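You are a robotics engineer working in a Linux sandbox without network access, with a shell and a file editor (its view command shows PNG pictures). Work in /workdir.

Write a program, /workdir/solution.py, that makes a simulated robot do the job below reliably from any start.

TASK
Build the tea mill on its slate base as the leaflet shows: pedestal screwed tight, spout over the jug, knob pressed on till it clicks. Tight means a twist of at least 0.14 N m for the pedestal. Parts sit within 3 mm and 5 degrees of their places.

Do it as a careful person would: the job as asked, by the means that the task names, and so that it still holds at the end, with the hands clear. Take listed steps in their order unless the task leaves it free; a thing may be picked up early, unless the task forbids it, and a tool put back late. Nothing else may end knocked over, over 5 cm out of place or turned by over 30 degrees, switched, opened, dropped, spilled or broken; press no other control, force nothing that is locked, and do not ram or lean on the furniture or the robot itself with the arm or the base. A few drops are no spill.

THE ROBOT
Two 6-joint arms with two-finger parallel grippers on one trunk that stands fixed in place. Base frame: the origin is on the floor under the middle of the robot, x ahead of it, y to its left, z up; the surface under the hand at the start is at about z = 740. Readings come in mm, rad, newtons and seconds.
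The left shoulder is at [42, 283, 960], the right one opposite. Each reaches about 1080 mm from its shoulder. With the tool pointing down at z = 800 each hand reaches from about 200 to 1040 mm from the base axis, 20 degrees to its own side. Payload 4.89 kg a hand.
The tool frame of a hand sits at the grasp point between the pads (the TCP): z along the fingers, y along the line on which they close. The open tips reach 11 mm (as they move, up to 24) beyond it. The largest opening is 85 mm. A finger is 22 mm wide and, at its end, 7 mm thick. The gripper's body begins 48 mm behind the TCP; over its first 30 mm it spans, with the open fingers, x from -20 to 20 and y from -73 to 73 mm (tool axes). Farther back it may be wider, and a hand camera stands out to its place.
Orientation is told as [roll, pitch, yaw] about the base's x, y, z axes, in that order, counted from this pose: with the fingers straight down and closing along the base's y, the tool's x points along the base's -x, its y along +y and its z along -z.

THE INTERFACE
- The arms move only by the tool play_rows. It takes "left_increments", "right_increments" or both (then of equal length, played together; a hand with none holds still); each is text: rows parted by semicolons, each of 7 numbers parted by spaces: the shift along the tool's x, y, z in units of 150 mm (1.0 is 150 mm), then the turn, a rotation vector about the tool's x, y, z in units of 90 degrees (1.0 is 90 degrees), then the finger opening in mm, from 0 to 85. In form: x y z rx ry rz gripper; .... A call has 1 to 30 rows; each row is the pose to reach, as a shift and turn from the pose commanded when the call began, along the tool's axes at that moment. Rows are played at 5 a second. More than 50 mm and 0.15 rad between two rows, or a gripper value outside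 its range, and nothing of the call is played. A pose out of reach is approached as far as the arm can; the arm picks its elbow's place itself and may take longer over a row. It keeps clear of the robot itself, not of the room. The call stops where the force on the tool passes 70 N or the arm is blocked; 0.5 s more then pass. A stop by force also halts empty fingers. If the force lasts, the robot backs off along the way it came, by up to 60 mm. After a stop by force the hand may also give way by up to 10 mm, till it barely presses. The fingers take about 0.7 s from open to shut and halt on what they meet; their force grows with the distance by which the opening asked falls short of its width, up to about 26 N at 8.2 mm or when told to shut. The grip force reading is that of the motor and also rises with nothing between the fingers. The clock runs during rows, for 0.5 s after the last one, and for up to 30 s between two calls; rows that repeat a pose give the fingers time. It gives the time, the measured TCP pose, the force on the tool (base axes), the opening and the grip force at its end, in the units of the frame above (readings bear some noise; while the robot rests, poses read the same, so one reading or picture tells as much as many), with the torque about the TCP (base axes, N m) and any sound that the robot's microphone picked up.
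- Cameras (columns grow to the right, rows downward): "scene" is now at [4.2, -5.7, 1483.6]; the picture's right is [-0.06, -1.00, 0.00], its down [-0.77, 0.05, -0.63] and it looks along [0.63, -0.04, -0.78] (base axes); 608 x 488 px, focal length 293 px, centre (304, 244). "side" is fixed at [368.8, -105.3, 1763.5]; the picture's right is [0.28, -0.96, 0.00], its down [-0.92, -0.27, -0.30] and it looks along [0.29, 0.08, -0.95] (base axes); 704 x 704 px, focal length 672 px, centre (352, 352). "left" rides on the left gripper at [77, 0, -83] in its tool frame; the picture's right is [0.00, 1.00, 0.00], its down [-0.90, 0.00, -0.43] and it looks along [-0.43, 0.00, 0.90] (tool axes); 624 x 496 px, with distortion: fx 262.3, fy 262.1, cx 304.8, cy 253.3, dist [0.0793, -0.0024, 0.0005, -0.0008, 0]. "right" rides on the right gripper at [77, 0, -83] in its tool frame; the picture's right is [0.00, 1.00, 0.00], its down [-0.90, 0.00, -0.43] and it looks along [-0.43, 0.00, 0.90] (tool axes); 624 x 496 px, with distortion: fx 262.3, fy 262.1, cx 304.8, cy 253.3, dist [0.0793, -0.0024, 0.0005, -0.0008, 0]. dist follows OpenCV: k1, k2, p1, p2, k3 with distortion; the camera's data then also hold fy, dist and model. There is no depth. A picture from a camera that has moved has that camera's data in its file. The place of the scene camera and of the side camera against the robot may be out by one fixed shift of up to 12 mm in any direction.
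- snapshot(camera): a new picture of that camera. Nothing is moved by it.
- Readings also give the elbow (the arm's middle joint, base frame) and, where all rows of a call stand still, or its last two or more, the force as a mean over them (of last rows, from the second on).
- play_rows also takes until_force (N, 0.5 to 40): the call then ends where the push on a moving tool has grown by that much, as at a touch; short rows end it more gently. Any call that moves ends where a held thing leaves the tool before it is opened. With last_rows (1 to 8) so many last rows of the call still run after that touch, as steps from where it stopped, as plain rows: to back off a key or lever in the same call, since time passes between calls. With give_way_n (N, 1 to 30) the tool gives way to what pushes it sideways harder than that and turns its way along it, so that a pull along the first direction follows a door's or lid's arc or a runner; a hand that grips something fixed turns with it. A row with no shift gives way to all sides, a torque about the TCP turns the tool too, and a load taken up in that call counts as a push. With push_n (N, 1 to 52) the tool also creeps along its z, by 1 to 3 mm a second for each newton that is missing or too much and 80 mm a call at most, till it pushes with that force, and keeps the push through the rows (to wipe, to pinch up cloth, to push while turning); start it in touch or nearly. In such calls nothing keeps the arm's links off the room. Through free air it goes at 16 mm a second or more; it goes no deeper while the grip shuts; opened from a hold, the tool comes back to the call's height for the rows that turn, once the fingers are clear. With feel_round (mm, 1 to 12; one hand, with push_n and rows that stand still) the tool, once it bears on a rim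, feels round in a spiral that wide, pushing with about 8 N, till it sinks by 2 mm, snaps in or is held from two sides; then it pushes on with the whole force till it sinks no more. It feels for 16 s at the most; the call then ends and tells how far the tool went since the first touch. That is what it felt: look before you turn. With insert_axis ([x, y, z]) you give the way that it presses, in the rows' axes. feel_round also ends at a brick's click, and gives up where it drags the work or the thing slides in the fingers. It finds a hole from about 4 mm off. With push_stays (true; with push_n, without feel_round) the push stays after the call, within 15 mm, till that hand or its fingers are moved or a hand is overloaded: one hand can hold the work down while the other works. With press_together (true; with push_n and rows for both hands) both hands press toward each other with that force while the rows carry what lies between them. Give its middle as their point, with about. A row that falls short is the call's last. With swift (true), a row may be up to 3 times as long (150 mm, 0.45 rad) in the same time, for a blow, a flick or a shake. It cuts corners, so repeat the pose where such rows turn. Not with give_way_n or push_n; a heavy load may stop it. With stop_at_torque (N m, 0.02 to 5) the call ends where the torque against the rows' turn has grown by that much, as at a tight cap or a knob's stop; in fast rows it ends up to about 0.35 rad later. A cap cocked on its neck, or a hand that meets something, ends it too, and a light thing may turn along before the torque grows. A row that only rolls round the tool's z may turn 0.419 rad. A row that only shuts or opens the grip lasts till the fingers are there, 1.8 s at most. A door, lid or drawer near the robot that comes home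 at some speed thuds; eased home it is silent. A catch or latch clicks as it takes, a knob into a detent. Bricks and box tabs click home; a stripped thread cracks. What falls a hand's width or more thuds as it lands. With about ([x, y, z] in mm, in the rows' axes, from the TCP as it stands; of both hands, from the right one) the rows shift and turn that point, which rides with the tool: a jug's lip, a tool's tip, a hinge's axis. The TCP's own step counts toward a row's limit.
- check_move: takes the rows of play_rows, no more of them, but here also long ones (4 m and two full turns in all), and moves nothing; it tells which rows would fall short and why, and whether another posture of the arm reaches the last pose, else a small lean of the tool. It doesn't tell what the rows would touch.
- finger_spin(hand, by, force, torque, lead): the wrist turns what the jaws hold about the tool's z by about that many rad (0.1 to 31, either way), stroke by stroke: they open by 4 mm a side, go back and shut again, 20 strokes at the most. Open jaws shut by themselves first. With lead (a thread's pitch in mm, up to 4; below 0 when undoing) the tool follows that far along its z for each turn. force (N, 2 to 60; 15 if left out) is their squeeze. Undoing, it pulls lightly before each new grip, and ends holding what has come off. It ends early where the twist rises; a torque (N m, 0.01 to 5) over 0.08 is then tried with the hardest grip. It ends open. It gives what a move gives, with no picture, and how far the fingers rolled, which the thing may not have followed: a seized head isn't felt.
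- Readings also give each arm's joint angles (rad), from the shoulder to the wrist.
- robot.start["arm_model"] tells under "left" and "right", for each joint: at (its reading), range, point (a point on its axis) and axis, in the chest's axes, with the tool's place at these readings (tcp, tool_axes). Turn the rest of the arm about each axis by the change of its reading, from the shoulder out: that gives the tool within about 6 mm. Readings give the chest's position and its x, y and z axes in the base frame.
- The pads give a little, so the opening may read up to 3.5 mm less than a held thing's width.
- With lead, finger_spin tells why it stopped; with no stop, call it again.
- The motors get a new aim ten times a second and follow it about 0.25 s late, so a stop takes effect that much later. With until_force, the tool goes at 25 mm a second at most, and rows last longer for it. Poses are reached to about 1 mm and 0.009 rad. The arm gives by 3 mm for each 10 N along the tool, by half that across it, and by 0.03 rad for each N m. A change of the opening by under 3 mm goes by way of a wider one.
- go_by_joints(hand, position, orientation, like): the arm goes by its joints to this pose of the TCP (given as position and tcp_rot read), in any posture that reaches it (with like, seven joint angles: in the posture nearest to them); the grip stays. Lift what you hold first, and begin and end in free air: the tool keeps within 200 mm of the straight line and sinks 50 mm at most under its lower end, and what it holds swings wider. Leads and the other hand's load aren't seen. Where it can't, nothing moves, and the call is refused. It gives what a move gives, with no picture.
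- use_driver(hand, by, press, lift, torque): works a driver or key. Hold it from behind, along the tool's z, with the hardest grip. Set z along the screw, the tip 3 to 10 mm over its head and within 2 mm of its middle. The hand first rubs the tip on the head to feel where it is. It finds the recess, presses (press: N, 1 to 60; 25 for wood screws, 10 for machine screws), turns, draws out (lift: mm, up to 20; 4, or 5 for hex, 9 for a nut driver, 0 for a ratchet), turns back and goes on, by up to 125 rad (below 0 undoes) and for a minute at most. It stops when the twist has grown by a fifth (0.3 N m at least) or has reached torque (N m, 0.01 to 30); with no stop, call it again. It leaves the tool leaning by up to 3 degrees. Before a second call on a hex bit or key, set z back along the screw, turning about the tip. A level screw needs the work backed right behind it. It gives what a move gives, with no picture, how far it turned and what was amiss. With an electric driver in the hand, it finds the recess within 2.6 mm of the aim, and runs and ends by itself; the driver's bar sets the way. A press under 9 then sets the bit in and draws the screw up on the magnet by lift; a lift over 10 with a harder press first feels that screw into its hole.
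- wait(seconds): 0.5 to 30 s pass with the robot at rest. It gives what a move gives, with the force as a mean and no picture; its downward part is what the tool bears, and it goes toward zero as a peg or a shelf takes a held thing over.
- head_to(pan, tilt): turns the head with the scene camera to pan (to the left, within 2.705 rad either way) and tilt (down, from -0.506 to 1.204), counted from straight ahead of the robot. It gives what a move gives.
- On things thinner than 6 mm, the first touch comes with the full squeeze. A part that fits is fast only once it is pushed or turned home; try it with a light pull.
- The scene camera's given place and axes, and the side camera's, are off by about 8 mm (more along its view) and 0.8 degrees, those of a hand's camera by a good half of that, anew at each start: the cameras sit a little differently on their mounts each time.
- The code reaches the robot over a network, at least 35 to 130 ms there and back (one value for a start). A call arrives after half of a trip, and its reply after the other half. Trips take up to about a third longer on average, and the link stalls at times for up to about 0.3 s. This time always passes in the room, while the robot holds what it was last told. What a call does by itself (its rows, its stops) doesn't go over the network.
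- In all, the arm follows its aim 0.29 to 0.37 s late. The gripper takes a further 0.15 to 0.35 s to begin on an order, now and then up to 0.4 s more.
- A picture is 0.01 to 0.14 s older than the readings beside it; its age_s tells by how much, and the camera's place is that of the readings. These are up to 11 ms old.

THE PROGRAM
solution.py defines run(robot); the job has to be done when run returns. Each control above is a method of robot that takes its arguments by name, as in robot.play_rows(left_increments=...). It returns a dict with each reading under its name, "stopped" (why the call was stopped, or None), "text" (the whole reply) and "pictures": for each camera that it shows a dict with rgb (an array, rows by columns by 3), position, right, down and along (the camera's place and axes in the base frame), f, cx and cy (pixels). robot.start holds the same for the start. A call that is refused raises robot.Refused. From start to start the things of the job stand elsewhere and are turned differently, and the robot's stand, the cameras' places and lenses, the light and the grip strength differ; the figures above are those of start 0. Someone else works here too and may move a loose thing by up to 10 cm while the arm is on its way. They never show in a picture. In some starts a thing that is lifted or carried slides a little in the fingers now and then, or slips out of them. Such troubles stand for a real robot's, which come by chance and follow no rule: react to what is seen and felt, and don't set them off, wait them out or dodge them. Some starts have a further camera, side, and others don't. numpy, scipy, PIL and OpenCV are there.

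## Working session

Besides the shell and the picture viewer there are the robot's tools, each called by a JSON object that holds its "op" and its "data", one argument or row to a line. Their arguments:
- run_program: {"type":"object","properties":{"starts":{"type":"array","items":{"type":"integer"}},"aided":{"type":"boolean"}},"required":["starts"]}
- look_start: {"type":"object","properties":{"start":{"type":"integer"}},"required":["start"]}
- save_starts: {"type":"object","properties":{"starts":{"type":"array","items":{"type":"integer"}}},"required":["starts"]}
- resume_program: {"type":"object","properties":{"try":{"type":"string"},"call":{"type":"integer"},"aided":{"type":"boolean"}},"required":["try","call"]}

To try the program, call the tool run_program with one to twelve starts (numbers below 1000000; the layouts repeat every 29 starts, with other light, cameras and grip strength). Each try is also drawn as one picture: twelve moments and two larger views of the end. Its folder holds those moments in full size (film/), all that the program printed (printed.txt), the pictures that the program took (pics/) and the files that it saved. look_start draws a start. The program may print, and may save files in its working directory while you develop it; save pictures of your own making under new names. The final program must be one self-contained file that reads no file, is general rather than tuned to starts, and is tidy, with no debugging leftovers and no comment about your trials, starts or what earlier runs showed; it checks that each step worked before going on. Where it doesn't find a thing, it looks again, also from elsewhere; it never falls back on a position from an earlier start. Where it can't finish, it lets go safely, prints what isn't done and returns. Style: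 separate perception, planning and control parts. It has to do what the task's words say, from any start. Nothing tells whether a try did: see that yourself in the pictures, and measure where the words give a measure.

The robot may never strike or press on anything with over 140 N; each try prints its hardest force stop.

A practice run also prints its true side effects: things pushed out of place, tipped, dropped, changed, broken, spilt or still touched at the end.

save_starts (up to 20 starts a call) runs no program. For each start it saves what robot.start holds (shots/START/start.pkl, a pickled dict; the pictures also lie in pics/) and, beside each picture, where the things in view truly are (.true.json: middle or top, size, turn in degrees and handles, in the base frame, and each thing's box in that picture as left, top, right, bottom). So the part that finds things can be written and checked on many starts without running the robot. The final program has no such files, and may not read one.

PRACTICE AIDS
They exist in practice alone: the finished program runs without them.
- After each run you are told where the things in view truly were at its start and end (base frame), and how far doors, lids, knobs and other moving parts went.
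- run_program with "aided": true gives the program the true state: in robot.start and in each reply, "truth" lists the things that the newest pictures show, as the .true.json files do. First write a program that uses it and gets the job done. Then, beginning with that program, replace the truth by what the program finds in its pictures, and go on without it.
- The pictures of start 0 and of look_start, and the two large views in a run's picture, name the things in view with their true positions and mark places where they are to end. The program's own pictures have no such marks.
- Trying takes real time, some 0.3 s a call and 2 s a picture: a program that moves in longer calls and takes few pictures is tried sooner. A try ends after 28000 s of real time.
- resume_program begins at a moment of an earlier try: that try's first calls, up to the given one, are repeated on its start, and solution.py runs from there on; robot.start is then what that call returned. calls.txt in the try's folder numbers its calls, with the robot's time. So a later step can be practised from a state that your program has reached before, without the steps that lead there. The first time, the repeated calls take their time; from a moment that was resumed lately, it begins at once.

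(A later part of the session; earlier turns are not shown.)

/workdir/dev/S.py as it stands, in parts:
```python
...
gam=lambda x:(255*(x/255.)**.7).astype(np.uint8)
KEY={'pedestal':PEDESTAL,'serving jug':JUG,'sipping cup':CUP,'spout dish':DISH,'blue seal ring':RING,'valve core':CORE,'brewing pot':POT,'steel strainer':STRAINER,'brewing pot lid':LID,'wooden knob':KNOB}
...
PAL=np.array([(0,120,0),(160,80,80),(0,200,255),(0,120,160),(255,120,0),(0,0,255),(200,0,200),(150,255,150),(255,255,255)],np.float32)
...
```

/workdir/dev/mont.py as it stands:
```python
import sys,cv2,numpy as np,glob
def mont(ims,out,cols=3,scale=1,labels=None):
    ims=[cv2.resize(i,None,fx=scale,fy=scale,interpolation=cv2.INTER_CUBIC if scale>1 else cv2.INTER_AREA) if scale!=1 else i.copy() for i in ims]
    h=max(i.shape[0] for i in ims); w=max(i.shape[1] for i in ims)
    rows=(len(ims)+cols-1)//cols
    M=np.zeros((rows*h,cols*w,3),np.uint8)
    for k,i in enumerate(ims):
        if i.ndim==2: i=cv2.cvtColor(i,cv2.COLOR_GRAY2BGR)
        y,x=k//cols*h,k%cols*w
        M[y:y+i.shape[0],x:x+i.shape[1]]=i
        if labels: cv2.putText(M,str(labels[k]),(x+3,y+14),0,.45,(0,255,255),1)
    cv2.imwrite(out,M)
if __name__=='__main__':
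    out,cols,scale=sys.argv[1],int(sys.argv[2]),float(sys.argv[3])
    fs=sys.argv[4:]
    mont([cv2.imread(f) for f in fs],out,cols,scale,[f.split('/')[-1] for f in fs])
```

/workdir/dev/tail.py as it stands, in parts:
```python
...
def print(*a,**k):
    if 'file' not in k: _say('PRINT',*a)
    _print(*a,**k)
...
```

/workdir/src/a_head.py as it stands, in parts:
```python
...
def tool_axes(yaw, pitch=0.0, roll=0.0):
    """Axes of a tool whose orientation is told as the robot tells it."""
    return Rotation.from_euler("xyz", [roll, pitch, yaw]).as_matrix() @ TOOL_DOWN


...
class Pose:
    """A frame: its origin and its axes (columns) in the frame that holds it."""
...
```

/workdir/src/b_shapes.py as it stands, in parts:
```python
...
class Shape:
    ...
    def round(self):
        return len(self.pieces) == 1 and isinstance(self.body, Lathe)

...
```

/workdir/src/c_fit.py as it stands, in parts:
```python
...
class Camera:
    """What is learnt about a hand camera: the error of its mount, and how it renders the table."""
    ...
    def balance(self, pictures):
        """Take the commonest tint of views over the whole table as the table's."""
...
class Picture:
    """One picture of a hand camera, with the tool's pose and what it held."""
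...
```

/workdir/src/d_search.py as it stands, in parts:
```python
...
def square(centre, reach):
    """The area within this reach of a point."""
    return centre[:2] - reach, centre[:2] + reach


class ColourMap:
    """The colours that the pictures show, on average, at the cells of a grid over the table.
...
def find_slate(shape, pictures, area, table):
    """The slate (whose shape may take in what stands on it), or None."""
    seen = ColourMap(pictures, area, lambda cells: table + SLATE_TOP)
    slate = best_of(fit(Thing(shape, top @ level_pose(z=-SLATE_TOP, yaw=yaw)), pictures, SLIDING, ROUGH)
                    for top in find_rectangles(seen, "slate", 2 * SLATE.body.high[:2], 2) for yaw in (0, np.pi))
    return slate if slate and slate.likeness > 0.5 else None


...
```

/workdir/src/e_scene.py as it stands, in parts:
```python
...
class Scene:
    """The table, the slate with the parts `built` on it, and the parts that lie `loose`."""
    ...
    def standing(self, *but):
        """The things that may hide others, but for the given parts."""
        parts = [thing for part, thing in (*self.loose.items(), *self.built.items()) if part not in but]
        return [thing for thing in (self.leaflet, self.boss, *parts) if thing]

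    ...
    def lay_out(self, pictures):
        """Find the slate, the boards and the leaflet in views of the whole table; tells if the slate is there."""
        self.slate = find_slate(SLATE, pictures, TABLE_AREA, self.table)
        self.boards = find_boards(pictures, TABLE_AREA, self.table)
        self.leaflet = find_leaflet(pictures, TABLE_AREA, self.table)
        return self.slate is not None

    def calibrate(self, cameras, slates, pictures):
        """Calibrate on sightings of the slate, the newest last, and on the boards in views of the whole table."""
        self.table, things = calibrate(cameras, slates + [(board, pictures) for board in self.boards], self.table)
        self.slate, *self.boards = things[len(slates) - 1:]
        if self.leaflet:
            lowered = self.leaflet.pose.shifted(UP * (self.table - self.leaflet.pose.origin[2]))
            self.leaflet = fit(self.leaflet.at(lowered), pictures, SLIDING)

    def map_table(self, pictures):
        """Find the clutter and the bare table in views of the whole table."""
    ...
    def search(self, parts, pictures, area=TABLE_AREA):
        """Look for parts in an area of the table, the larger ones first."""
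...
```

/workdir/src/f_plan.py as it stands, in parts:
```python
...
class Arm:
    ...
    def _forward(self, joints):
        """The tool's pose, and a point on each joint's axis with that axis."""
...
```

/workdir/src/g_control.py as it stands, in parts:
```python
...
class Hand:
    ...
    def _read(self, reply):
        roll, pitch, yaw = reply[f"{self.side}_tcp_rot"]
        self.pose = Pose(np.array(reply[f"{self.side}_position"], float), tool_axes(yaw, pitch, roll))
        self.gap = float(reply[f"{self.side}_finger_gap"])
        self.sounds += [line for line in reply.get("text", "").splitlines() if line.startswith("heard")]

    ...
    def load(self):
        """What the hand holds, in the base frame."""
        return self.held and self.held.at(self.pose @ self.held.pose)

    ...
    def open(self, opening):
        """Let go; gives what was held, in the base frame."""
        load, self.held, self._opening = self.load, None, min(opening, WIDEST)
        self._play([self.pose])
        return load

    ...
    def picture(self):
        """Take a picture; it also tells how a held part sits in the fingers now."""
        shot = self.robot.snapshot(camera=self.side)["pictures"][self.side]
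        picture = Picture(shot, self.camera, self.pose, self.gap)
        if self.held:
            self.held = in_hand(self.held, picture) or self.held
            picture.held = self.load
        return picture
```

View /workdir/tmp/a.png

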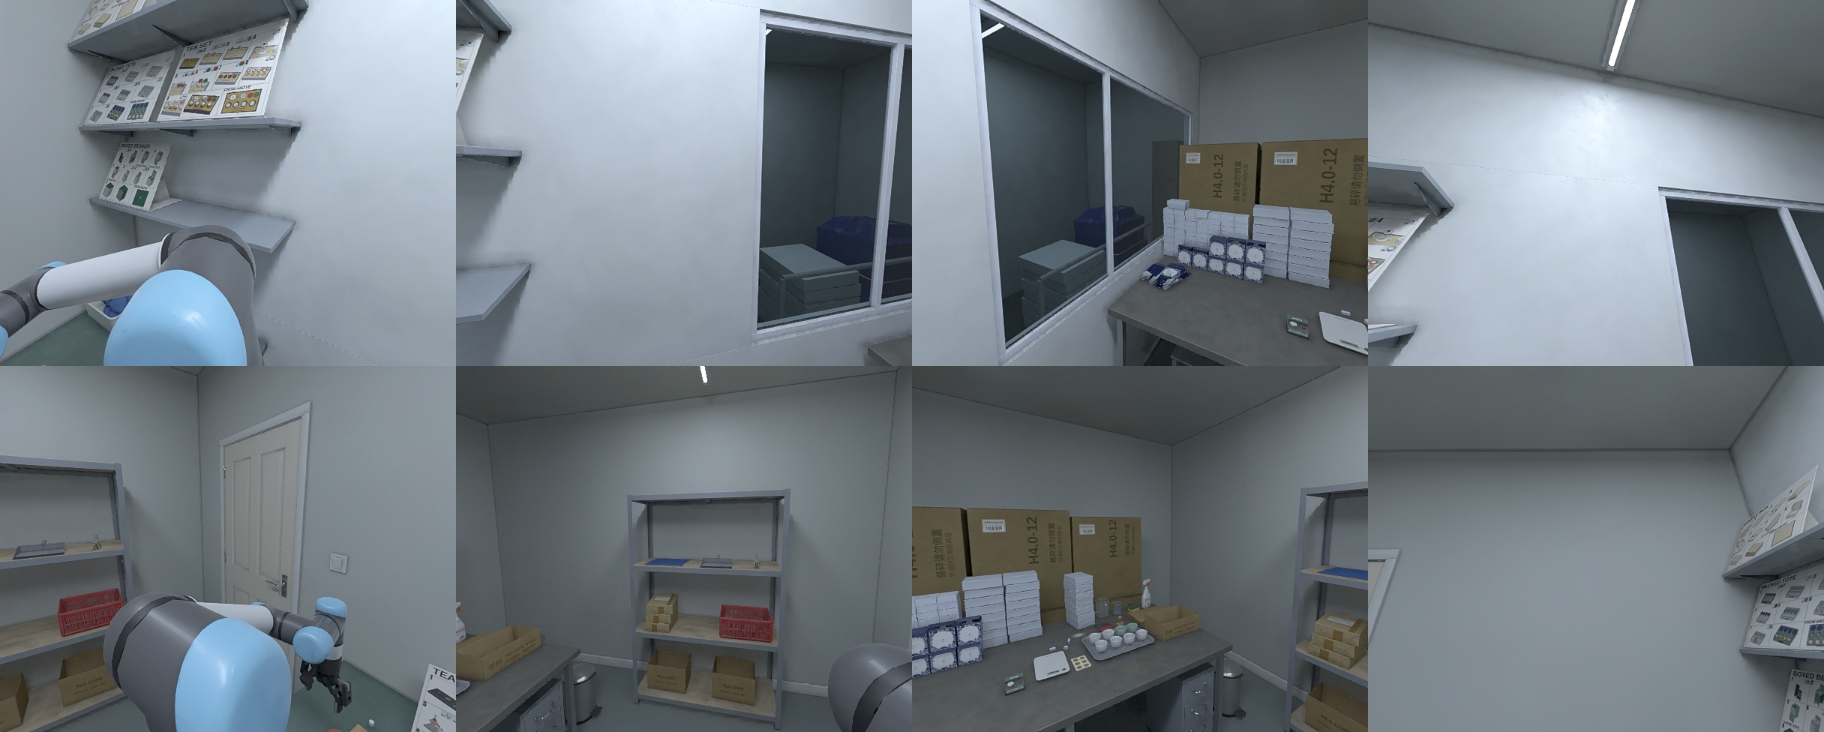

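```bash
cd /workdir && cat > dev/t9.py <<'EOF'
from S import *
st,log=pickle.load(open('runs/011_start31/replies.pkl','rb'))
A=Arm(st,'right')
for s in (31,36):
    r=pickle.load(open(f'runs/011_start{s}/replies.pkl','rb'))[1][-1][2]
    print(A._forward(np.delete(r['right_joint angles'],2))[1].round())
f=sorted(glob.glob('runs/012_start31/pics/*scene.json'))[-8]; c=json.load(open(f)); print(f,c)
for name,(u,v) in dict(near_front=(271,252),near_wall=(296,220),far_front=(92,200),mid_near_front=(283,118),mid_near_wall=(300,126),mid_far=(80,126)).items():
    u,v=u*608/456,v*488/366
    d=np.array(c['along'])+np.array(c['right'])*(u-c['cx'])/c['f']+np.array(c['down'])*(v-c['cy'])/c['f']
    print(name,[ (np.array(c['position'])+d*(y-c['position'][1])/d[1]).round() for y in (-640,-680,-880)])
for s in range(29):
    T={}
    for f in glob.glob(f'shots/{s}/pics/*.true.json'):
        for t in json.load(open(f))['things']: T[t['name']+str(t['centre'])]=t
    T=list(T.values())
    sh=[t['centre'][:2] for t in T if 't-shirt' in t['name']][:1]
    ps=[t for t in T if t['name'] in KEY]
    r=min(ps,key=lambda t:t['centre'][1]); l=max(ps,key=lambda t:t['centre'][1])
    st=pickle.load(open(f'shots/{s}/start.pkl','rb'))
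    print(s,sh,r['name'],r['centre'][:2],r['tilt'],l['centre'][:2],st['right_position'],[t['name'] for t in T if t['name'] not in KEY and not any(k in t['name'] for k in('board','slate','leaf','t-shirt'))])
EOF
python3 dev/t9.py
```

```text
[[  60. -420.  960.]
 [ 132. -302.  960.]
 [ -57. -341. 1361.]
 [ 265. -536. 1250.]
 [ 331. -428. 1250.]
 [ 417. -479. 1150.]]
[[  60. -420.  960.]
 [ 132. -303.  960.]
 [ -61. -338. 1359.]
 [ 261. -536. 1254.]
 [ 328. -427. 1254.]
 [ 413. -479. 1154.]]
runs/012_start31/pics/002_scene.json {'position': [-23.8, -97.0, 1557.0], 'right': [-0.8419, -0.5396, 0.0], 'down': [-0.1079, 0.1684, -0.9798], 'along': [0.5287, -0.8249, -0.2], 'f': 299.8, 'cx': 304.0, 'cy': 244.0, 'age_s': 0.019}
near_front [array([ 183., -640., 1247.]), array([ 199., -680., 1224.]), array([ 275., -880., 1110.])]
near_wall [array([ 121., -640., 1353.]), array([ 132., -680., 1338.]), array([ 185., -880., 1262.])]
far_front [array([1127., -640., 1251.]), array([1212., -680., 1228.]), array([1636., -880., 1115.])]
mid_near_front [array([ 167., -640., 1602.]), array([ 181., -680., 1605.]), array([ 252., -880., 1622.])]
mid_near_wall [array([ 126., -640., 1582.]), array([ 137., -680., 1584.]), array([ 192., -880., 1593.])]
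mid_far [array([1153., -640., 1608.]), array([1239., -680., 1612.]), array([1673., -880., 1631.])]
0 [] serving jug [525.0, -409.0] 0 [671.0, 338.0] [648.5, -330.4, 1074.5] []
1 [] wooden knob [608.0, -561.0] 0 [553.0, 218.0] [634.3, -378.2, 983.9] []
2 [] sipping cup [604.0, -344.0] 0 [633.0, 430.0] [606.5, -64.0, 1038.6] []
3 [] sipping cup [736.0, -396.0] 0 [553.0, 284.0] [570.5, -326.1, 998.7] []
4 [] wooden knob [845.0, -317.0] 0 [646.0, 378.0] [646.8, -176.9, 1049.1] []
5 [] sipping cup [526.0, -343.0] 0 [515.0, 391.0] [549.7, -110.1, 1074.0] []
6 [] sipping cup [492.0, -346.0] 0 [591.0, 446.0] [607.2, -167.3, 1062.7] []
7 [] sipping cup [721.0, -336.0] 0 [551.0, 448.0] [555.2, -75.8, 1065.8] []
8 [] serving jug [754.0, -418.0] 0 [702.0, 380.0] [542.2, -142.1, 1014.4] []
9 [] wooden knob [643.0, -321.0] 0 [534.0, 502.0] [550.0, -108.2, 1037.4] []
10 [] spout dish [608.0, -482.0] 0 [523.0, 338.0] [605.7, -354.3, 1007.2] []
11 [] serving jug [570.0, -378.0] 89 [453.0, 432.0] [535.3, -167.2, 1074.3] []
12 [] serving jug [546.0, -341.0] 16 [577.0, 433.0] [600.9, -195.2, 1053.7] []
13 [] sipping cup [721.0, -365.0] 81 [560.0, 318.0] [543.4, -137.1, 1031.4] []
14 [] sipping cup [743.0, -310.0] 81 [702.0, 410.0] [551.5, -99.0, 1089.6] []
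15 [] sipping cup [719.0, -325.0] 0 [488.0, 443.0] [596.6, -145.4, 1088.2] []
16 [] sipping cup [802.0, -418.0] 0 [521.0, 394.0] [650.1, -381.0, 987.9] []
17 [] sipping cup [704.0, -446.0] 0 [388.0, 365.0] [570.5, -321.4, 1043.9] []
18 [] serving jug [512.0, -332.0] 89 [435.0, 419.0] [548.0, -117.7, 1072.1] []
19 [] wooden knob [723.0, -427.0] 0 [537.0, 394.0] [524.4, -198.0, 1028.1] []
20 [] sipping cup [705.0, -320.0] 0 [515.0, 461.0] [604.5, -154.7, 1067.4] []
21 [] sipping cup [647.0, -427.0] 0 [599.0, 403.0] [664.9, -240.4, 1065.9] []
22 [] wooden knob [653.0, -360.0] 0 [403.0, 476.0] [556.8, -66.3, 1033.9] []
23 [] sipping cup [663.0, -384.0] 0 [482.0, 431.0] [722.6, -281.1, 986.6] []
24 [] sipping cup [657.0, -325.0] 0 [632.0, 373.0] [676.0, -198.9, 1014.0] []
25 [] wooden knob [578.0, -453.0] 0 [760.0, 310.0] [598.4, -232.4, 985.1] []
26 [] serving jug [718.0, -405.0] 0 [701.0, 424.0] [510.9, -230.6, 1047.4] []
27 [] wooden knob [744.0, -428.0] 0 [540.0, 375.0] [623.7, -248.1, 1086.4] []
28 [] serving jug [647.0, -385.0] 0 [595.0, 304.0] [657.4, -307.0, 1016.6] []
```

```bash
cd /workdir && cut -c1-200 runs/011_start0/log.txt | tail -n +91 | grep -v "slate True" | grep -v "refit True"; cut -c1-200 runs/011_start42/log.txt | head -24
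```

```text
[197 519s]   base spout dish [597.6  44.7 831.7] foot 816.3 tilt 0.0 yaw -89.9 s 0.66 l 0.96 | err [ 0.6 -0.3 -0.3] tilt 0 yaw -92.0
[199 521s]   in hand [ 0.18 -0.11 -0.  ] dtilt 0.1 gap 40.4 seal ring [596.4  44.4 873.3] foot 869.3 tilt 0.2 yaw -22.4 s 0.76 l 0.99 | err [0.4 0.4 0.3] tilt 0 yaw 143.0
[199 521s]   base spout dish [597.6  44.8 831.7] foot 816.3 tilt 0.0 yaw -90.1 s 0.67 l 0.94 | err [ 0.6 -0.2 -0.3] tilt 0 yaw -92.0
[204 528s]   aimed [597.62  44.79 853.2 ] off [-0.02 -0.29 20.1 ]
[205 531s]     play_rows {'until_force': 4.0} stopped in row 9 (left hand): the force on the tool changed by as much as was asked; the commanded pose now li [] [596.5, 45.8, 853.0] F [-0.2, -0.3, -0.1
[205 531s]   FASTEN foot off [-0.96  1.13 -0.2 ]
[210 540s]   CHECK True [1.23 0.29 1.41] seal ring [596.3  45.9 833.6] foot 829.6 tilt 1.4 yaw -22.5 s 0.74 l 0.97 | err [ 0.3 -0.1  0.6] tilt 0 yaw 143.0
[210 540s] HANDLE valve core
[221 566s]   held by left cost 0.17 gap 15.8 at [ 0.41  0.   37.64] axis [ 0. -0. -1.]
[224 571s]   in hand [0.33 0.02 0.  ] dtilt 0.1 gap 15.8 valve core [542.2  45.2 907.9] foot 894.9 tilt 0.3 yaw 0.0 s 0.64 l 0.94 | err [-0.8  0.2  0.9] tilt 0 yaw 131.0
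[224 571s]   base spout dish [596.6  45.3 831.7] foot 816.3 tilt 0.0 yaw -90.2 s 0.55 l 0.89 | err [-0.4  0.3 -0.3] tilt 0 yaw -92.0
[226 574s]   in hand [-0.13 -0.04  0.  ] dtilt 0.1 gap 15.8 valve core [598.3  44.6 881.4] foot 868.4 tilt 0.1 yaw 0.1 s 0.68 l 0.90 | err [-0.7 -0.4  0.4] tilt 0 yaw 131.0
[226 574s]   base spout dish [596.6  45.3 831.7] foot 816.3 tilt 0.0 yaw -90.3 s 0.59 l 0.76 | err [-0.4  0.3 -0.3] tilt 0 yaw -92.0
[230 581s]   aimed [595.98  45.29 873.91] off [ 0.32  0.41 13.79]
[231 583s]     play_rows {'until_force': 4.0} stopped in row 6 (left hand): the force on the tool changed by as much as was asked; the commanded pose now li [] [595.8, 44.4, 874.2] F [0.2, -0.1, 0.7] 
[231 583s]   FASTEN foot off [-0.09 -0.55  0.29]
[236 592s]   CHECK True [ 0.69 -0.19  0.84] valve core [596.8  44.4 849.1] foot 836.1 tilt 0.8 yaw 0.0 s 0.82 l 0.92 | err [-0.2 -0.6  0.1] tilt 0 yaw 131.0
[265 630s] search
      pot: pot [675.1 245.  777.1] foot 748.3 tilt 0.0 yaw -0.1 s 0.82 l 0.83 | err [-0.9  0.   0.1] tilt 0 yaw 140.0
      strainer: strainer [670.4 337.9 763.7] foot 748.3 tilt 0.0 yaw 0.1 s 0.80 l 0.81 | err [-0.6 -0.1  0.7] tilt 0 yaw -105.0
      lid: lid [786.9 313.5 751.3] foot 740.3 tilt 0.0 yaw -0.0 s 0.82 l 0.97 | err [-1.1 -0.5  0.3] tilt 0 yaw -179.0
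      knob: knob [ 723.  -110.1  750.3] foot 740.3 tilt 0.0 yaw -0.1 s 0.85 l 0.75 | err [-0.  -0.1  0.3] tilt 0 yaw 10.0
[265 630s] HANDLE pot
[277 676s]   held by left cost 0.02 gap 57.8 at [-0.59 -0.   54.34] axis [ 0.01  0.   -1.  ]
[280 682s]   in hand [-0.43  0.25 -0.05] dtilt 0.2 gap 57.8 pot [616.   95.1 935.8] foot 907.0 tilt 0.5 yaw -22.5 s 0.78 l 0.86 | err [-0.   0.1 -0.2] tilt 0 yaw 118.0
[280 682s]   base spout dish [596.4  45.  831.7] foot 816.3 tilt 0.0 yaw -89.9 s 0.65 l 0.91 | err [-0.6 -0.  -0.3] tilt 0 yaw -92.0
[282 684s]   in hand [ 0.17  0.04 -0.03] dtilt 0.1 gap 57.8 pot [596.9  44.5 912.1] foot 883.3 tilt 0.3 yaw -22.3 s 0.77 l 0.89 | err [-0.1 -0.5  0.1] tilt 0 yaw 118.0
[282 684s]   base spout dish [596.5  44.9 831.7] foot 816.3 tilt 0.0 yaw -89.9 s 0.64 l 0.92 | err [-0.5 -0.1 -0.3] tilt 0 yaw -92.0
[285 690s]   aimed [596.42  44.59 891.54] off [ 0.08  0.31 27.76]
[286 693s]     play_rows {'until_force': 4.0} stopped in row 11 (left hand): the force on the tool changed by as much as was asked; the commanded pose now l [] [596.4, 44.7, 891.8] F [0.2, -0.8, 0.2] 
[286 693s]   FASTEN foot off [-0.11 -0.1   0.26]
[292 704s]   CHECK True [0.86 0.3  0.51] pot [596.2  44.6 866.4] foot 837.6 tilt 0.5 yaw -22.3 s 0.78 l 0.92 | err [-0.8 -0.4  0.4] tilt 0 yaw 118.0
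[292 704s] HANDLE strainer
[306 728s]   held by left cost 0.05 gap 57.1 at [ 0.17  0.   42.14] axis [ 0. -0. -1.]
[309 734s]   in hand [-0.09 -0.06 -0.03] dtilt 0.2 gap 57.1 strainer [615.3  95.2 956.9] foot 941.5 tilt 0.2 yaw -22.4 s 0.88 l 0.81 | err [ 0.3 -0.8 -0.1] tilt 0 yaw -127.0
[309 734s]   base pot [596.6  44.4 866.1] foot 837.3 tilt 0.0 yaw -22.4 s 0.76 l 0.93 | err [-0.4 -0.6  0.1] tilt 0 yaw 118.0
[311 737s]   in hand [-0.17  0.08 -0.01] dtilt 0.1 gap 57.1 strainer [595.9  45.3 930.5] foot 915.1 tilt 0.2 yaw -22.4 s 0.85 l 0.80 | err [-0.1  0.3  0.5] tilt 0 yaw -127.0
[311 737s]   base pot [596.4  44.4 866.1] foot 837.3 tilt 0.0 yaw -22.3 s 0.74 l 0.89 | err [-0.6 -0.6  0.1] tilt 0 yaw 118.0
[316 744s]   aimed [596.5   44.47 915.37] off [ 0.4  -0.07 24.73]
[317 747s]     play_rows {'until_force': 4.0} stopped in row 10 (left hand): the force on the tool changed by as much as was asked; the commanded pose now l [] [595.9, 45.0, 915.7] F [0.2, -0.6, 0.2] 
[317 747s]   FASTEN foot off [-0.55  0.22  0.33]
[322 756s]   CHECK True [0.58 0.75 0.29] strainer [596.   44.5 889.4] foot 874.0 tilt 0.3 yaw -22.4 s 0.84 l 0.82 | err [-0.  -0.5  0.4] tilt 0 yaw -127.0
[322 756s] HANDLE lid
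[332 779s]   held by left cost 0.34 gap 58.0 at [ 0.09 -0.   27.04] axis [ 0.  0. -1.]
[335 785s]   in hand [0.35 0.17 0.03] dtilt 0.1 gap 57.6 lid [615.4  93.4 960.8] foot 949.8 tilt 0.4 yaw -22.2 s 0.81 l 0.96 | err [-0.6 -0.6  0.8] tilt 0 yaw 163.0
[335 785s]   base strainer [595.4  44.2 888.7] foot 873.3 tilt 0.0 yaw -22.3 s 0.84 l 0.87 | err [-0.6 -0.8 -0.3] tilt 0 yaw -127.0
[337 788s]   in hand [-0.02 -0.08  0.02] dtilt 0.1 gap 57.6 lid [596.7  44.7 934.6] foot 923.6 tilt 0.2 yaw -22.6 s 0.80 l 0.96 | err [-0.3 -0.3  0.6] tilt 0 yaw 162.0
[337 788s]   base strainer [595.5  44.3 888.7] foot 873.3 tilt 0.0 yaw -22.3 s 0.80 l 0.83 | err [-0.5 -0.7 -0.3] tilt 0 yaw -127.0
[339 792s]   aimed [595.83  44.65 925.37] off [-0.03  0.45  9.33]
[340 794s]     play_rows {'until_force': 4.0} stopped in row 5 (left hand): the force on the tool changed by as much as was asked; the commanded pose now li [] [596.2, 44.7, 925.9] F [0.4, -0.6, 1.7] 
[340 794s]   FASTEN foot off [0.25 0.25 0.53]
[345 802s]   CHECK True [ 0.26 -0.01  0.67] lid [595.8  44.5 909.3] foot 898.3 tilt 0.7 yaw -22.6 s 0.78 l 0.99 | err [-0.2 -0.5  0.3] tilt 0 yaw 162.0
[345 802s] HANDLE knob
[357 833s]   held by right cost 0.55 gap 19.8 at [-0.6  -0.   28.14] axis [-0.  0. -1.]
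[360 838s]   in hand [-0.16  0.11 -0.01] dtilt 0.1 gap 19.8 knob [571.4  -7.1 976.4] foot 966.4 tilt 0.4 yaw 22.6 s 0.75 l 0.84 | err [-0.6 -0.1  0.4] tilt 0 yaw 33.0
[360 838s]   base lid [595.9  45.1 909.3] foot 898.3 tilt 0.0 yaw -22.8 s 0.83 l 0.99 | err [-0.1  0.1  0.3] tilt 0 yaw 162.0
[362 841s]   in hand [ 1.36 -0.22 -1.93] dtilt 0.4 gap 19.8 knob [597.6  45.6 953.6] foot 943.6 tilt 0.3 yaw 22.6 s 0.79 l 0.80 | err [0.6 0.6 1.6] tilt 0 yaw 33.0
[362 841s]   base lid [596.   44.9 909.3] foot 898.3 tilt 0.0 yaw -22.8 s 0.76 l 0.97 | err [ 0.  -0.1  0.3] tilt 0 yaw 162.0
[365 847s]   aimed [595.78  44.45 938.48] off [ 0.32 -0.05 11.32]
[366 849s]     play_rows {'until_force': 4.0} stopped in row 6 (right hand): the force on the tool changed by as much as was asked; the commanded pose now l ['heard: snap'] [596.1, 44.6, 940.4] F [-0.
[366 849s]   FASTEN foot off [0.18 0.11 1.92]
[371 857s]   CHECK True [0.24 1.19 0.81] knob [595.9  44.2 923.5] foot 913.5 tilt 0.8 yaw 22.6 s 0.77 l 0.70 | err [-0.1  0.2  1.5] tilt 0 yaw 33.0
[375 866s]   base spout dish [596.8  45.3 831.7] foot 816.3 tilt 0.0 yaw -90.8 s 0.68 l 0.91 | err [-0.4  0.3 -0.3] tilt 0 yaw -92.0
[375 866s] PRINT The tea mill is built.
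[376 872s] cpu 269
[45 85s] table 739.41 boards 2 leaflet True slate base [496.6 -16.8 751.8] foot 739.4 tilt 0.0 yaw -167.3 s 0.40 l 0.85 | err [-13.4  -4.8  -4.2] tilt 0 yaw -167.0 [array([-1.31,  0.02, -7.16,  1.71, 
[45 85s] search
      pedestal: pedestal [706.2 108.7 771.4] foot 739.4 tilt 0.0 yaw -0.0 s 0.84 l 0.95 | err [ 0.2 -0.3 -0.6] tilt 0 yaw -177.0
      jug: jug [ 715.2 -111.7  767.4] foot 739.4 tilt 0.0 yaw -0.0 s 0.93 l 0.94 | err [ 0.2  0.3 -0.6] tilt 0 yaw 110.0
      cup 1: cup [ 652.2 -239.5  765.4] foot 747.4 tilt 0.0 yaw 0.0 s 0.89 l 0.93 | err [-0.8 -0.5 -0.6] tilt 0 yaw -1.0
      cup 2: cup [ 720.3 -364.9  762.2] foot 759.5 tilt 81.2 yaw 53.8 s 0.92 l 0.84 | err [-0.7 -0.9  0.2] tilt 81 yaw 106.0
      spout dish: spout dish [ 437.9 -290.4  759.6] foot 744.7 tilt 14.2 yaw -80.3 s 0.76 l 0.96 | err [-0.2 -0.2 -0.2] tilt 14 yaw -80.0
      seal ring: seal ring [417.9 162.4 743.4] foot 739.4 tilt 0.0 yaw 0.0 s 0.91 l 1.00 | err [-0.1 -0.6 -0.6] tilt 0 yaw 167.0
      valve core: valve core [471.7 310.1 752.4] foot 739.4 tilt 0.0 yaw 0.0 s 0.87 l 0.97 | err [-0.3  0.1 -0.6] tilt 0 yaw 81.0
      pot: pot [610.3 169.4 776.2] foot 747.4 tilt 0.0 yaw 0.0 s 0.86 l 0.88 | err [ 0.3  0.4 -0.8] tilt 0 yaw -7.0
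      strainer: strainer [559.3 318.4 762.8] foot 747.4 tilt 0.0 yaw -0.0 s 0.82 l 0.78 | err [ 0.3  0.4 -0.2] tilt 0 yaw 114.0
      lid: lid [761.1 314.5 757.3] foot 747.1 tilt 21.8 yaw 0.1 s 0.87 l 0.95 | err [-0.9 -0.5 -0.7] tilt 23 yaw -133.0
      knob: knob [ 513.3 -198.4  757.4] foot 747.4 tilt 0.0 yaw 0.0 s 0.86 l 0.79 | err [ 0.3 -0.4 -0.6] tilt 0 yaw 11.0
[45 85s] HANDLE cup 2
[46 119s] PRINT cup 2: there is no pose from which to look
[46 119s] HANDLE cup 2
[46 119s] PRINT cup 2: there is no pose from which to look
[46 119s] HANDLE cup 2
[46 119s] PRINT cup 2: there is no pose from which to look
[46 119s] HANDLE cup 2
[46 119s] PRINT cup 2: there is no pose from which to look
[46 119s] HANDLE cup 2
[46 119s] PRINT cup 2: there is no pose from which to look
[46 119s] HANDLE cup 2
```

```bash
cd /workdir && cat > dev/t10.py <<'EOF'
from S import *
ims=[]
for s in range(29):
    c=json.load(open(f'shots/{s}/pics/000_scene.json')); im=cv2.imread(f'shots/{s}/pics/000_scene.png')
    X,Y=np.meshgrid(np.arange(420,280,-2.),np.arange(800,-1000,-2.),indexing='ij'); P=np.stack([X,Y,X*0+740],-1)-c['position']
    z=P@c['along']; u=P@c['right']/z*c['f']+c['cx']; v=P@c['down']/z*c['f']+c['cy']
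    o=gam(cv2.remap(im,u.astype('f4'),v.astype('f4'),cv2.INTER_LINEAR))[:60].copy()
    for y in (700,600,500,-500,-600): cv2.line(o,((800-y)//2,0),((800-y)//2,10),(0,0,255))
    cv2.putText(o,str(s),(2,50),0,.6,(0,255,255)); ims.append(o)
ims.append(ims[0]*0)
cv2.imwrite('tmp/a.png',np.hstack([np.vstack(ims[:15]),np.vstack(ims[15:])]))
EOF
python3 dev/t10.py
```

```text
(no output)
```

View /workdir/tmp/a.png

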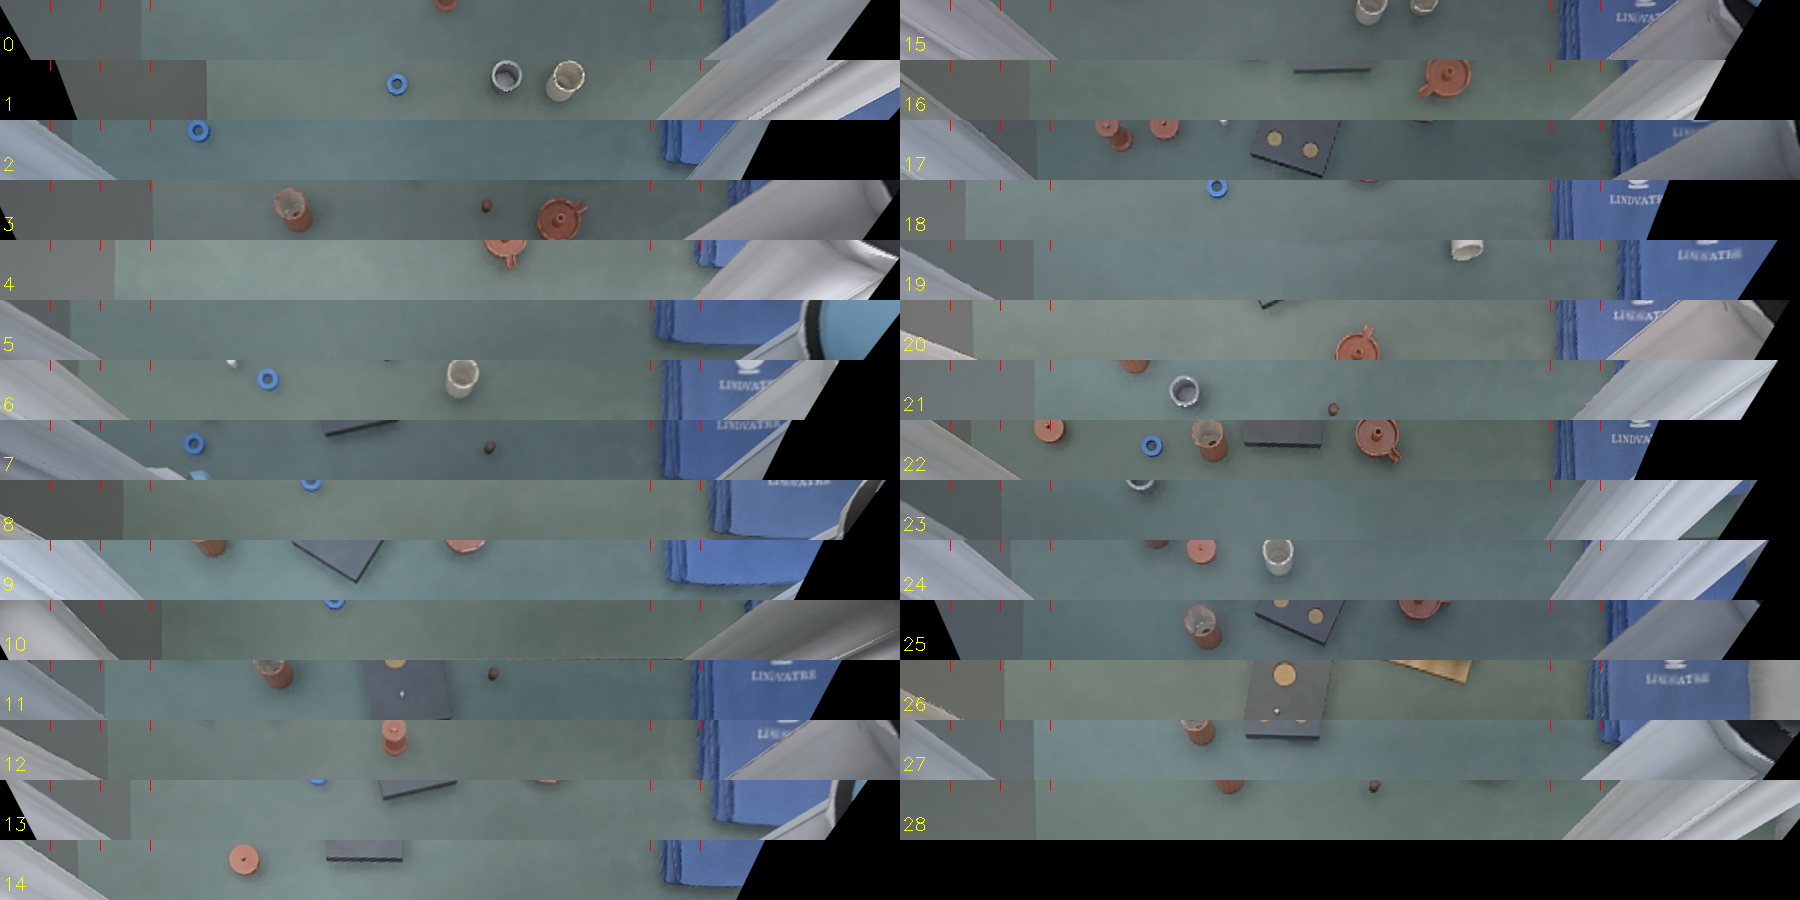

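```bash
cd /workdir && cat > dev/R.py <<'EOF'
"replay of recorded runs"
from S import *
import os
class Refused(Exception): pass
class End(BaseException): pass
class Fake:
    Refused=Refused
    def __init__(s,d,stop=None):
        s.d=d; s.start,s.log=pickle.load(open(d+'/replies.pkl','rb')); s.n=0; s.stop=stop
    def reply(s,n):
        name,k,r=s.log[n-1]
        if isinstance(r,tuple): raise Refused(r[1])
        r=dict(r); r['pictures']={c:dict(p,rgb=cv2.imread(f'{s.d}/pics/{n-sum(isinstance(l[2],tuple) for l in s.log[:n])*s.skip:03d}_{c}.png')[...,::-1].copy()) for c,p in r['pictures'].items()}
        return r
    skip=0
    def __getattr__(s,name):
        def call(**k):
            if s.n==s.stop or s.n>=len(s.log): raise End
            s.n+=1
            assert s.log[s.n-1][0]==name,(s.n,name,s.log[s.n-1][0])
            return s.reply(s.n)
        return call
def rundir(s,r='*'): return sorted(glob.glob(f'/workdir/runs/{r}_start{s}/replies.pkl'))[-1][:-12]
def pictures_of(d,cams,ns=None):
    "pictures by call number"
    f=Fake(d); out={}; last={h:f.start for h in cams}
    for n,(name,k,r) in enumerate(f.log,1):
        if isinstance(r,tuple): continue
        if name=='snapshot':
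            h=k['camera']
            if ns is None or n in ns:
                q=last[h]; a=q[h+'_tcp_rot']
                out[n]=Picture(f.reply(n)['pictures'][h],cams[h],Pose(np.array(q[h+'_position'],float),tool_axes(a[2],a[1],a[0])),q[h+'_finger_gap']); out[n].truth=r.get('truth')
        else:
            for h in cams: last[h]=r
    return out
_OBJ={k:v for k,v in globals().items() if isinstance(v,Shape)}; _OBJ.update({'part'+p.name:p for p in PARTS})
_ID={id(v):k for k,v in _OBJ.items()}
class _P(pickle.Pickler):
    def persistent_id(s,o): return _ID.get(id(o))
class _U(pickle.Unpickler):
    def persistent_load(s,k): return _OBJ[k]
def save(o,f): _P(open(f,'wb')).dump(o)
def load(f): return _U(open(f,'rb')).load()
PART={p.name:p for p in PARTS}
def surveyed(d,search=False,fresh=False):
    "scene and cameras after the first survey of a run"
    f='/workdir/tmp/sv_'+os.path.basename(d)+'.pkl'
    if os.path.exists(f) and not fresh: return load(f)
    cams={'left':Camera(),'right':Camera()}; P=list(pictures_of(d,cams,range(52)).values()); sv=P[:12]
    for c in cams.values(): c.balance([p for p in sv if p.camera is c])
    sc=Scene(); sc.lay_out(sv); S=[(sc.slate,sv)]
    for v in (P[12:16],P[16:20]): S.append((find_slate(SLATE,v,square(sc.slate.middle,260),740.),v))
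    sc.calibrate(list(cams.values()),S,sv); sc.map_table(sv)
    if search: sc.search(PARTS,sv)
    save((sc,cams),f); return sc,cams
EOF
cat > dev/t11.py <<'EOF'
from R import *
ims=[]
for s in (0,42):
    d=rundir(s); t0=time.time(); sc,cams=surveyed(d); print(time.time()-t0)
    sv=list(pictures_of(d,cams,range(30)).values())[:12]
    seen=ColourMap(sv,TABLE_AREA,sc.floor,obstacles=sc.standing(*PARTS))
    im=(seen._shares[0]@PAL).astype(np.uint8); im[~sc._open_cells]//=2
    for p in sc.clutter: im[tuple(((p[:2]-TABLE_AREA[0])/4).astype(int))]=255
    ims.append(cv2.resize(im[::-1,::-1],None,fx=2,fy=2,interpolation=0))
cv2.imwrite('tmp/a.png',np.hstack(ims))
EOF
export OMP_NUM_THREADS=1; python3 dev/t11.py
```

```text
[ WARN:0@0.753] global loadsave.cpp:275 findDecoder imread_('/workdir/runs/011_start0/pics/004_left.png'): can't open/read file: check file path/integrity
Traceback (most recent call last):
  File "/workdir/dev/t11.py", line 4, in <module>
    d=rundir(s); t0=time.time(); sc,cams=surveyed(d); print(time.time()-t0)
                                         ~~~~~~~~^^^
  File "/workdir/dev/R.py", line 50, in surveyed
    cams={'left':Camera(),'right':Camera()}; P=list(pictures_of(d,cams,range(52)).values()); sv=P[:12]
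                                                    ~~~~~~~~~~~^^^^^^^^^^^^^^^^^^
  File "/workdir/dev/R.py", line 33, in pictures_of
    out[n]=Picture(f.reply(n)['pictures'][h],cams[h],Pose(np.array(q[h+'_position'],float),tool_axes(a[2],a[1],a[0])),q[h+'_finger_gap']); out[n].truth=r.get('truth')
                   ~~~~~~~^^^
  File "/workdir/dev/R.py", line 13, in reply
    r=dict(r); r['pictures']={c:dict(p,rgb=cv2.imread(f'{s.d}/pics/{n-sum(isinstance(l[2],tuple) for l in s.log[:n])*s.skip:03d}_{c}.png')[...,::-1].copy()) for c,p in r['pictures'].items()}
                                           ~~~~~~~~~~~~~~~~~~~~~~~~~~~~~~~~~~~~~~~~~~~~~~~~~~~~~~~~~~~~~~~~~~~~~~~~~~~~~~~~~~~~~~~~~~~~~~~^^^^^^^^^^
TypeError: 'NoneType' object is not subscriptable
```

View /workdir/tmp/a.png

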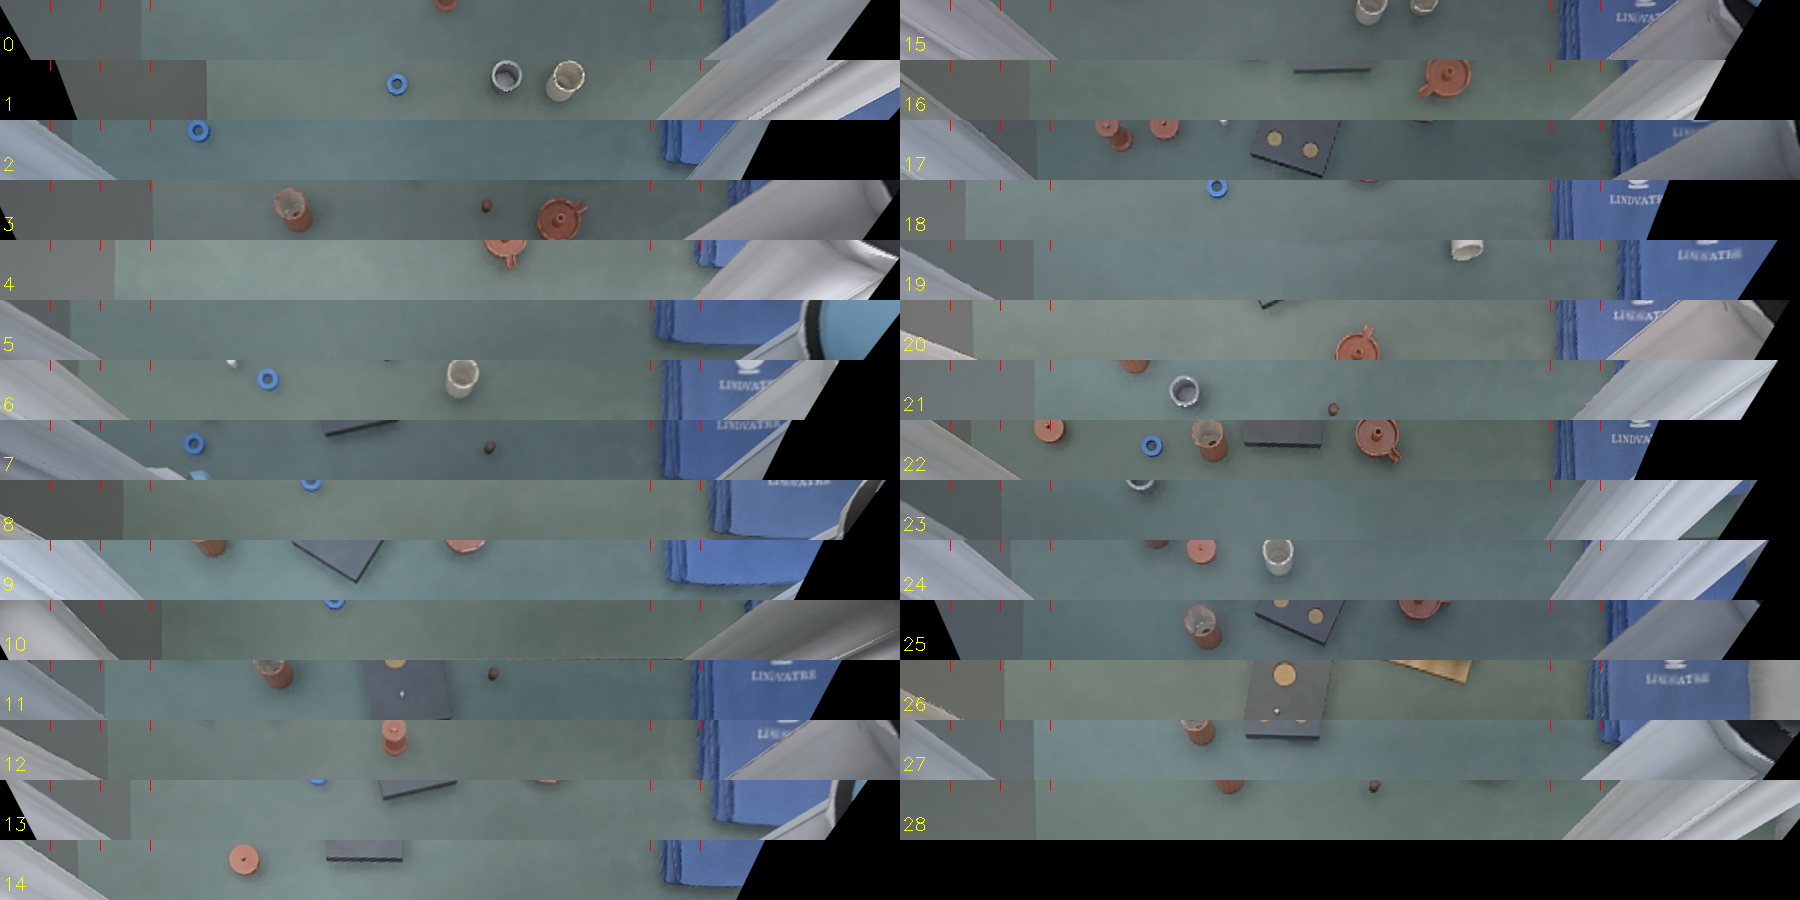

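```bash
cd /workdir && ls runs/011_start0/pics/*.png | xargs -n1 basename | tr '\n' ' '; echo; ls runs/011_start42/pics/*.png | xargs -n1 basename | tr '\n' ' '; du -sh runs/011_start0; grep snapshot runs/011_start0/calls.txt | wc -l; head -8 runs/011_start0/calls.txt
```

```text
000_left.png 000_right.png 000_scene.png 000_side.png 005_left.png 007_left.png 010_left.png 012_left.png 014_left.png 017_left.png 020_right.png 023_right.png 025_right.png 027_right.png 030_right.png 032_right.png 036_left.png 038_left.png 041_left.png 043_left.png 047_right.png 050_right.png 052_right.png 055_right.png 059_right.png 061_right.png 073_right.png 075_right.png 091_right.png 094_right.png 098_right.png 100_right.png 111_right.png 113_right.png 121_right.png 124_right.png 128_right.png 130_right.png 145_right.png 147_right.png 156_right.png 160_right.png 163_right.png 165_right.png 173_right.png 175_right.png 180_right.png 184_right.png 186_right.png 188_right.png 197_right.png 200_right.png 210_right.png 212_right.png 215_left.png 218_left.png 225_left.png 227_left.png 237_left.png 239_left.png 241_left.png 243_left.png 254_left.png 256_left.png 264_left.png 266_left.png 272_left.png 274_left.png 276_left.png 278_left.png 280_left.png 282_left.png 285_right.png 287_right.png 289_right.png 291_right.png 293_right.png 295_right.png 299_left.png 302_left.png 313_left.png 315_left.png 322_left.png 326_left.png 329_left.png 331_left.png 343_left.png 345_left.png 355_left.png 357_left.png 360_left.png 362_left.png 371_left.png 373_left.png 379_left.png 381_left.png 384_right.png 387_right.png 397_right.png 399_right.png 406_right.png 408_right.png 410_right.png 413_right.png 
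000_left.png 000_right.png 000_scene.png 000_side.png 005_left.png 007_left.png 010_left.png 012_left.png 014_left.png 017_left.png 020_right.png 023_right.png 025_right.png 027_right.png 030_right.png 032_right.png 036_left.png 038_left.png 041_left.png 043_left.png 047_right.png 050_right.png 052_right.png 055_right.png 40M	runs/011_start0
100
1 2.8 s play_rows
2 5.5 s play_rows
3 7.8 s play_rows
4 7.9 s snapshot
5 9.7 s play_rows
6 9.8 s snapshot
7 12.1 s play_rows
8 12.2 s snapshot
```

```bash
cd /workdir && python3 - <<'EOF'
p='dev/R.py'; s=open(p).read()
s=s.replace("s.n=0; s.stop=stop","s.n=0; s.stop=stop\n        fs=sorted((f for f in glob.glob(d+'/pics/*.png') if not os.path.basename(f).startswith('000_')),key=lambda f:int(os.path.basename(f).split('_')[0]))\n        s.files=dict(zip([n for n,l in enumerate(s.log,1) if l[0]=='snapshot'],fs))")
a=s.index("cv2.imread(f'{s.d}"); b=s.index("[...,::-1].copy()")
s=s[:a]+"cv2.imread(s.files[n])"+s[b:]
s=s.replace("    skip=0\n","")
open(p,'w').write(s)
EOF
export OMP_NUM_THREADS=1; python3 dev/t11.py
```

```text
23.458216667175293
25.004252672195435
```

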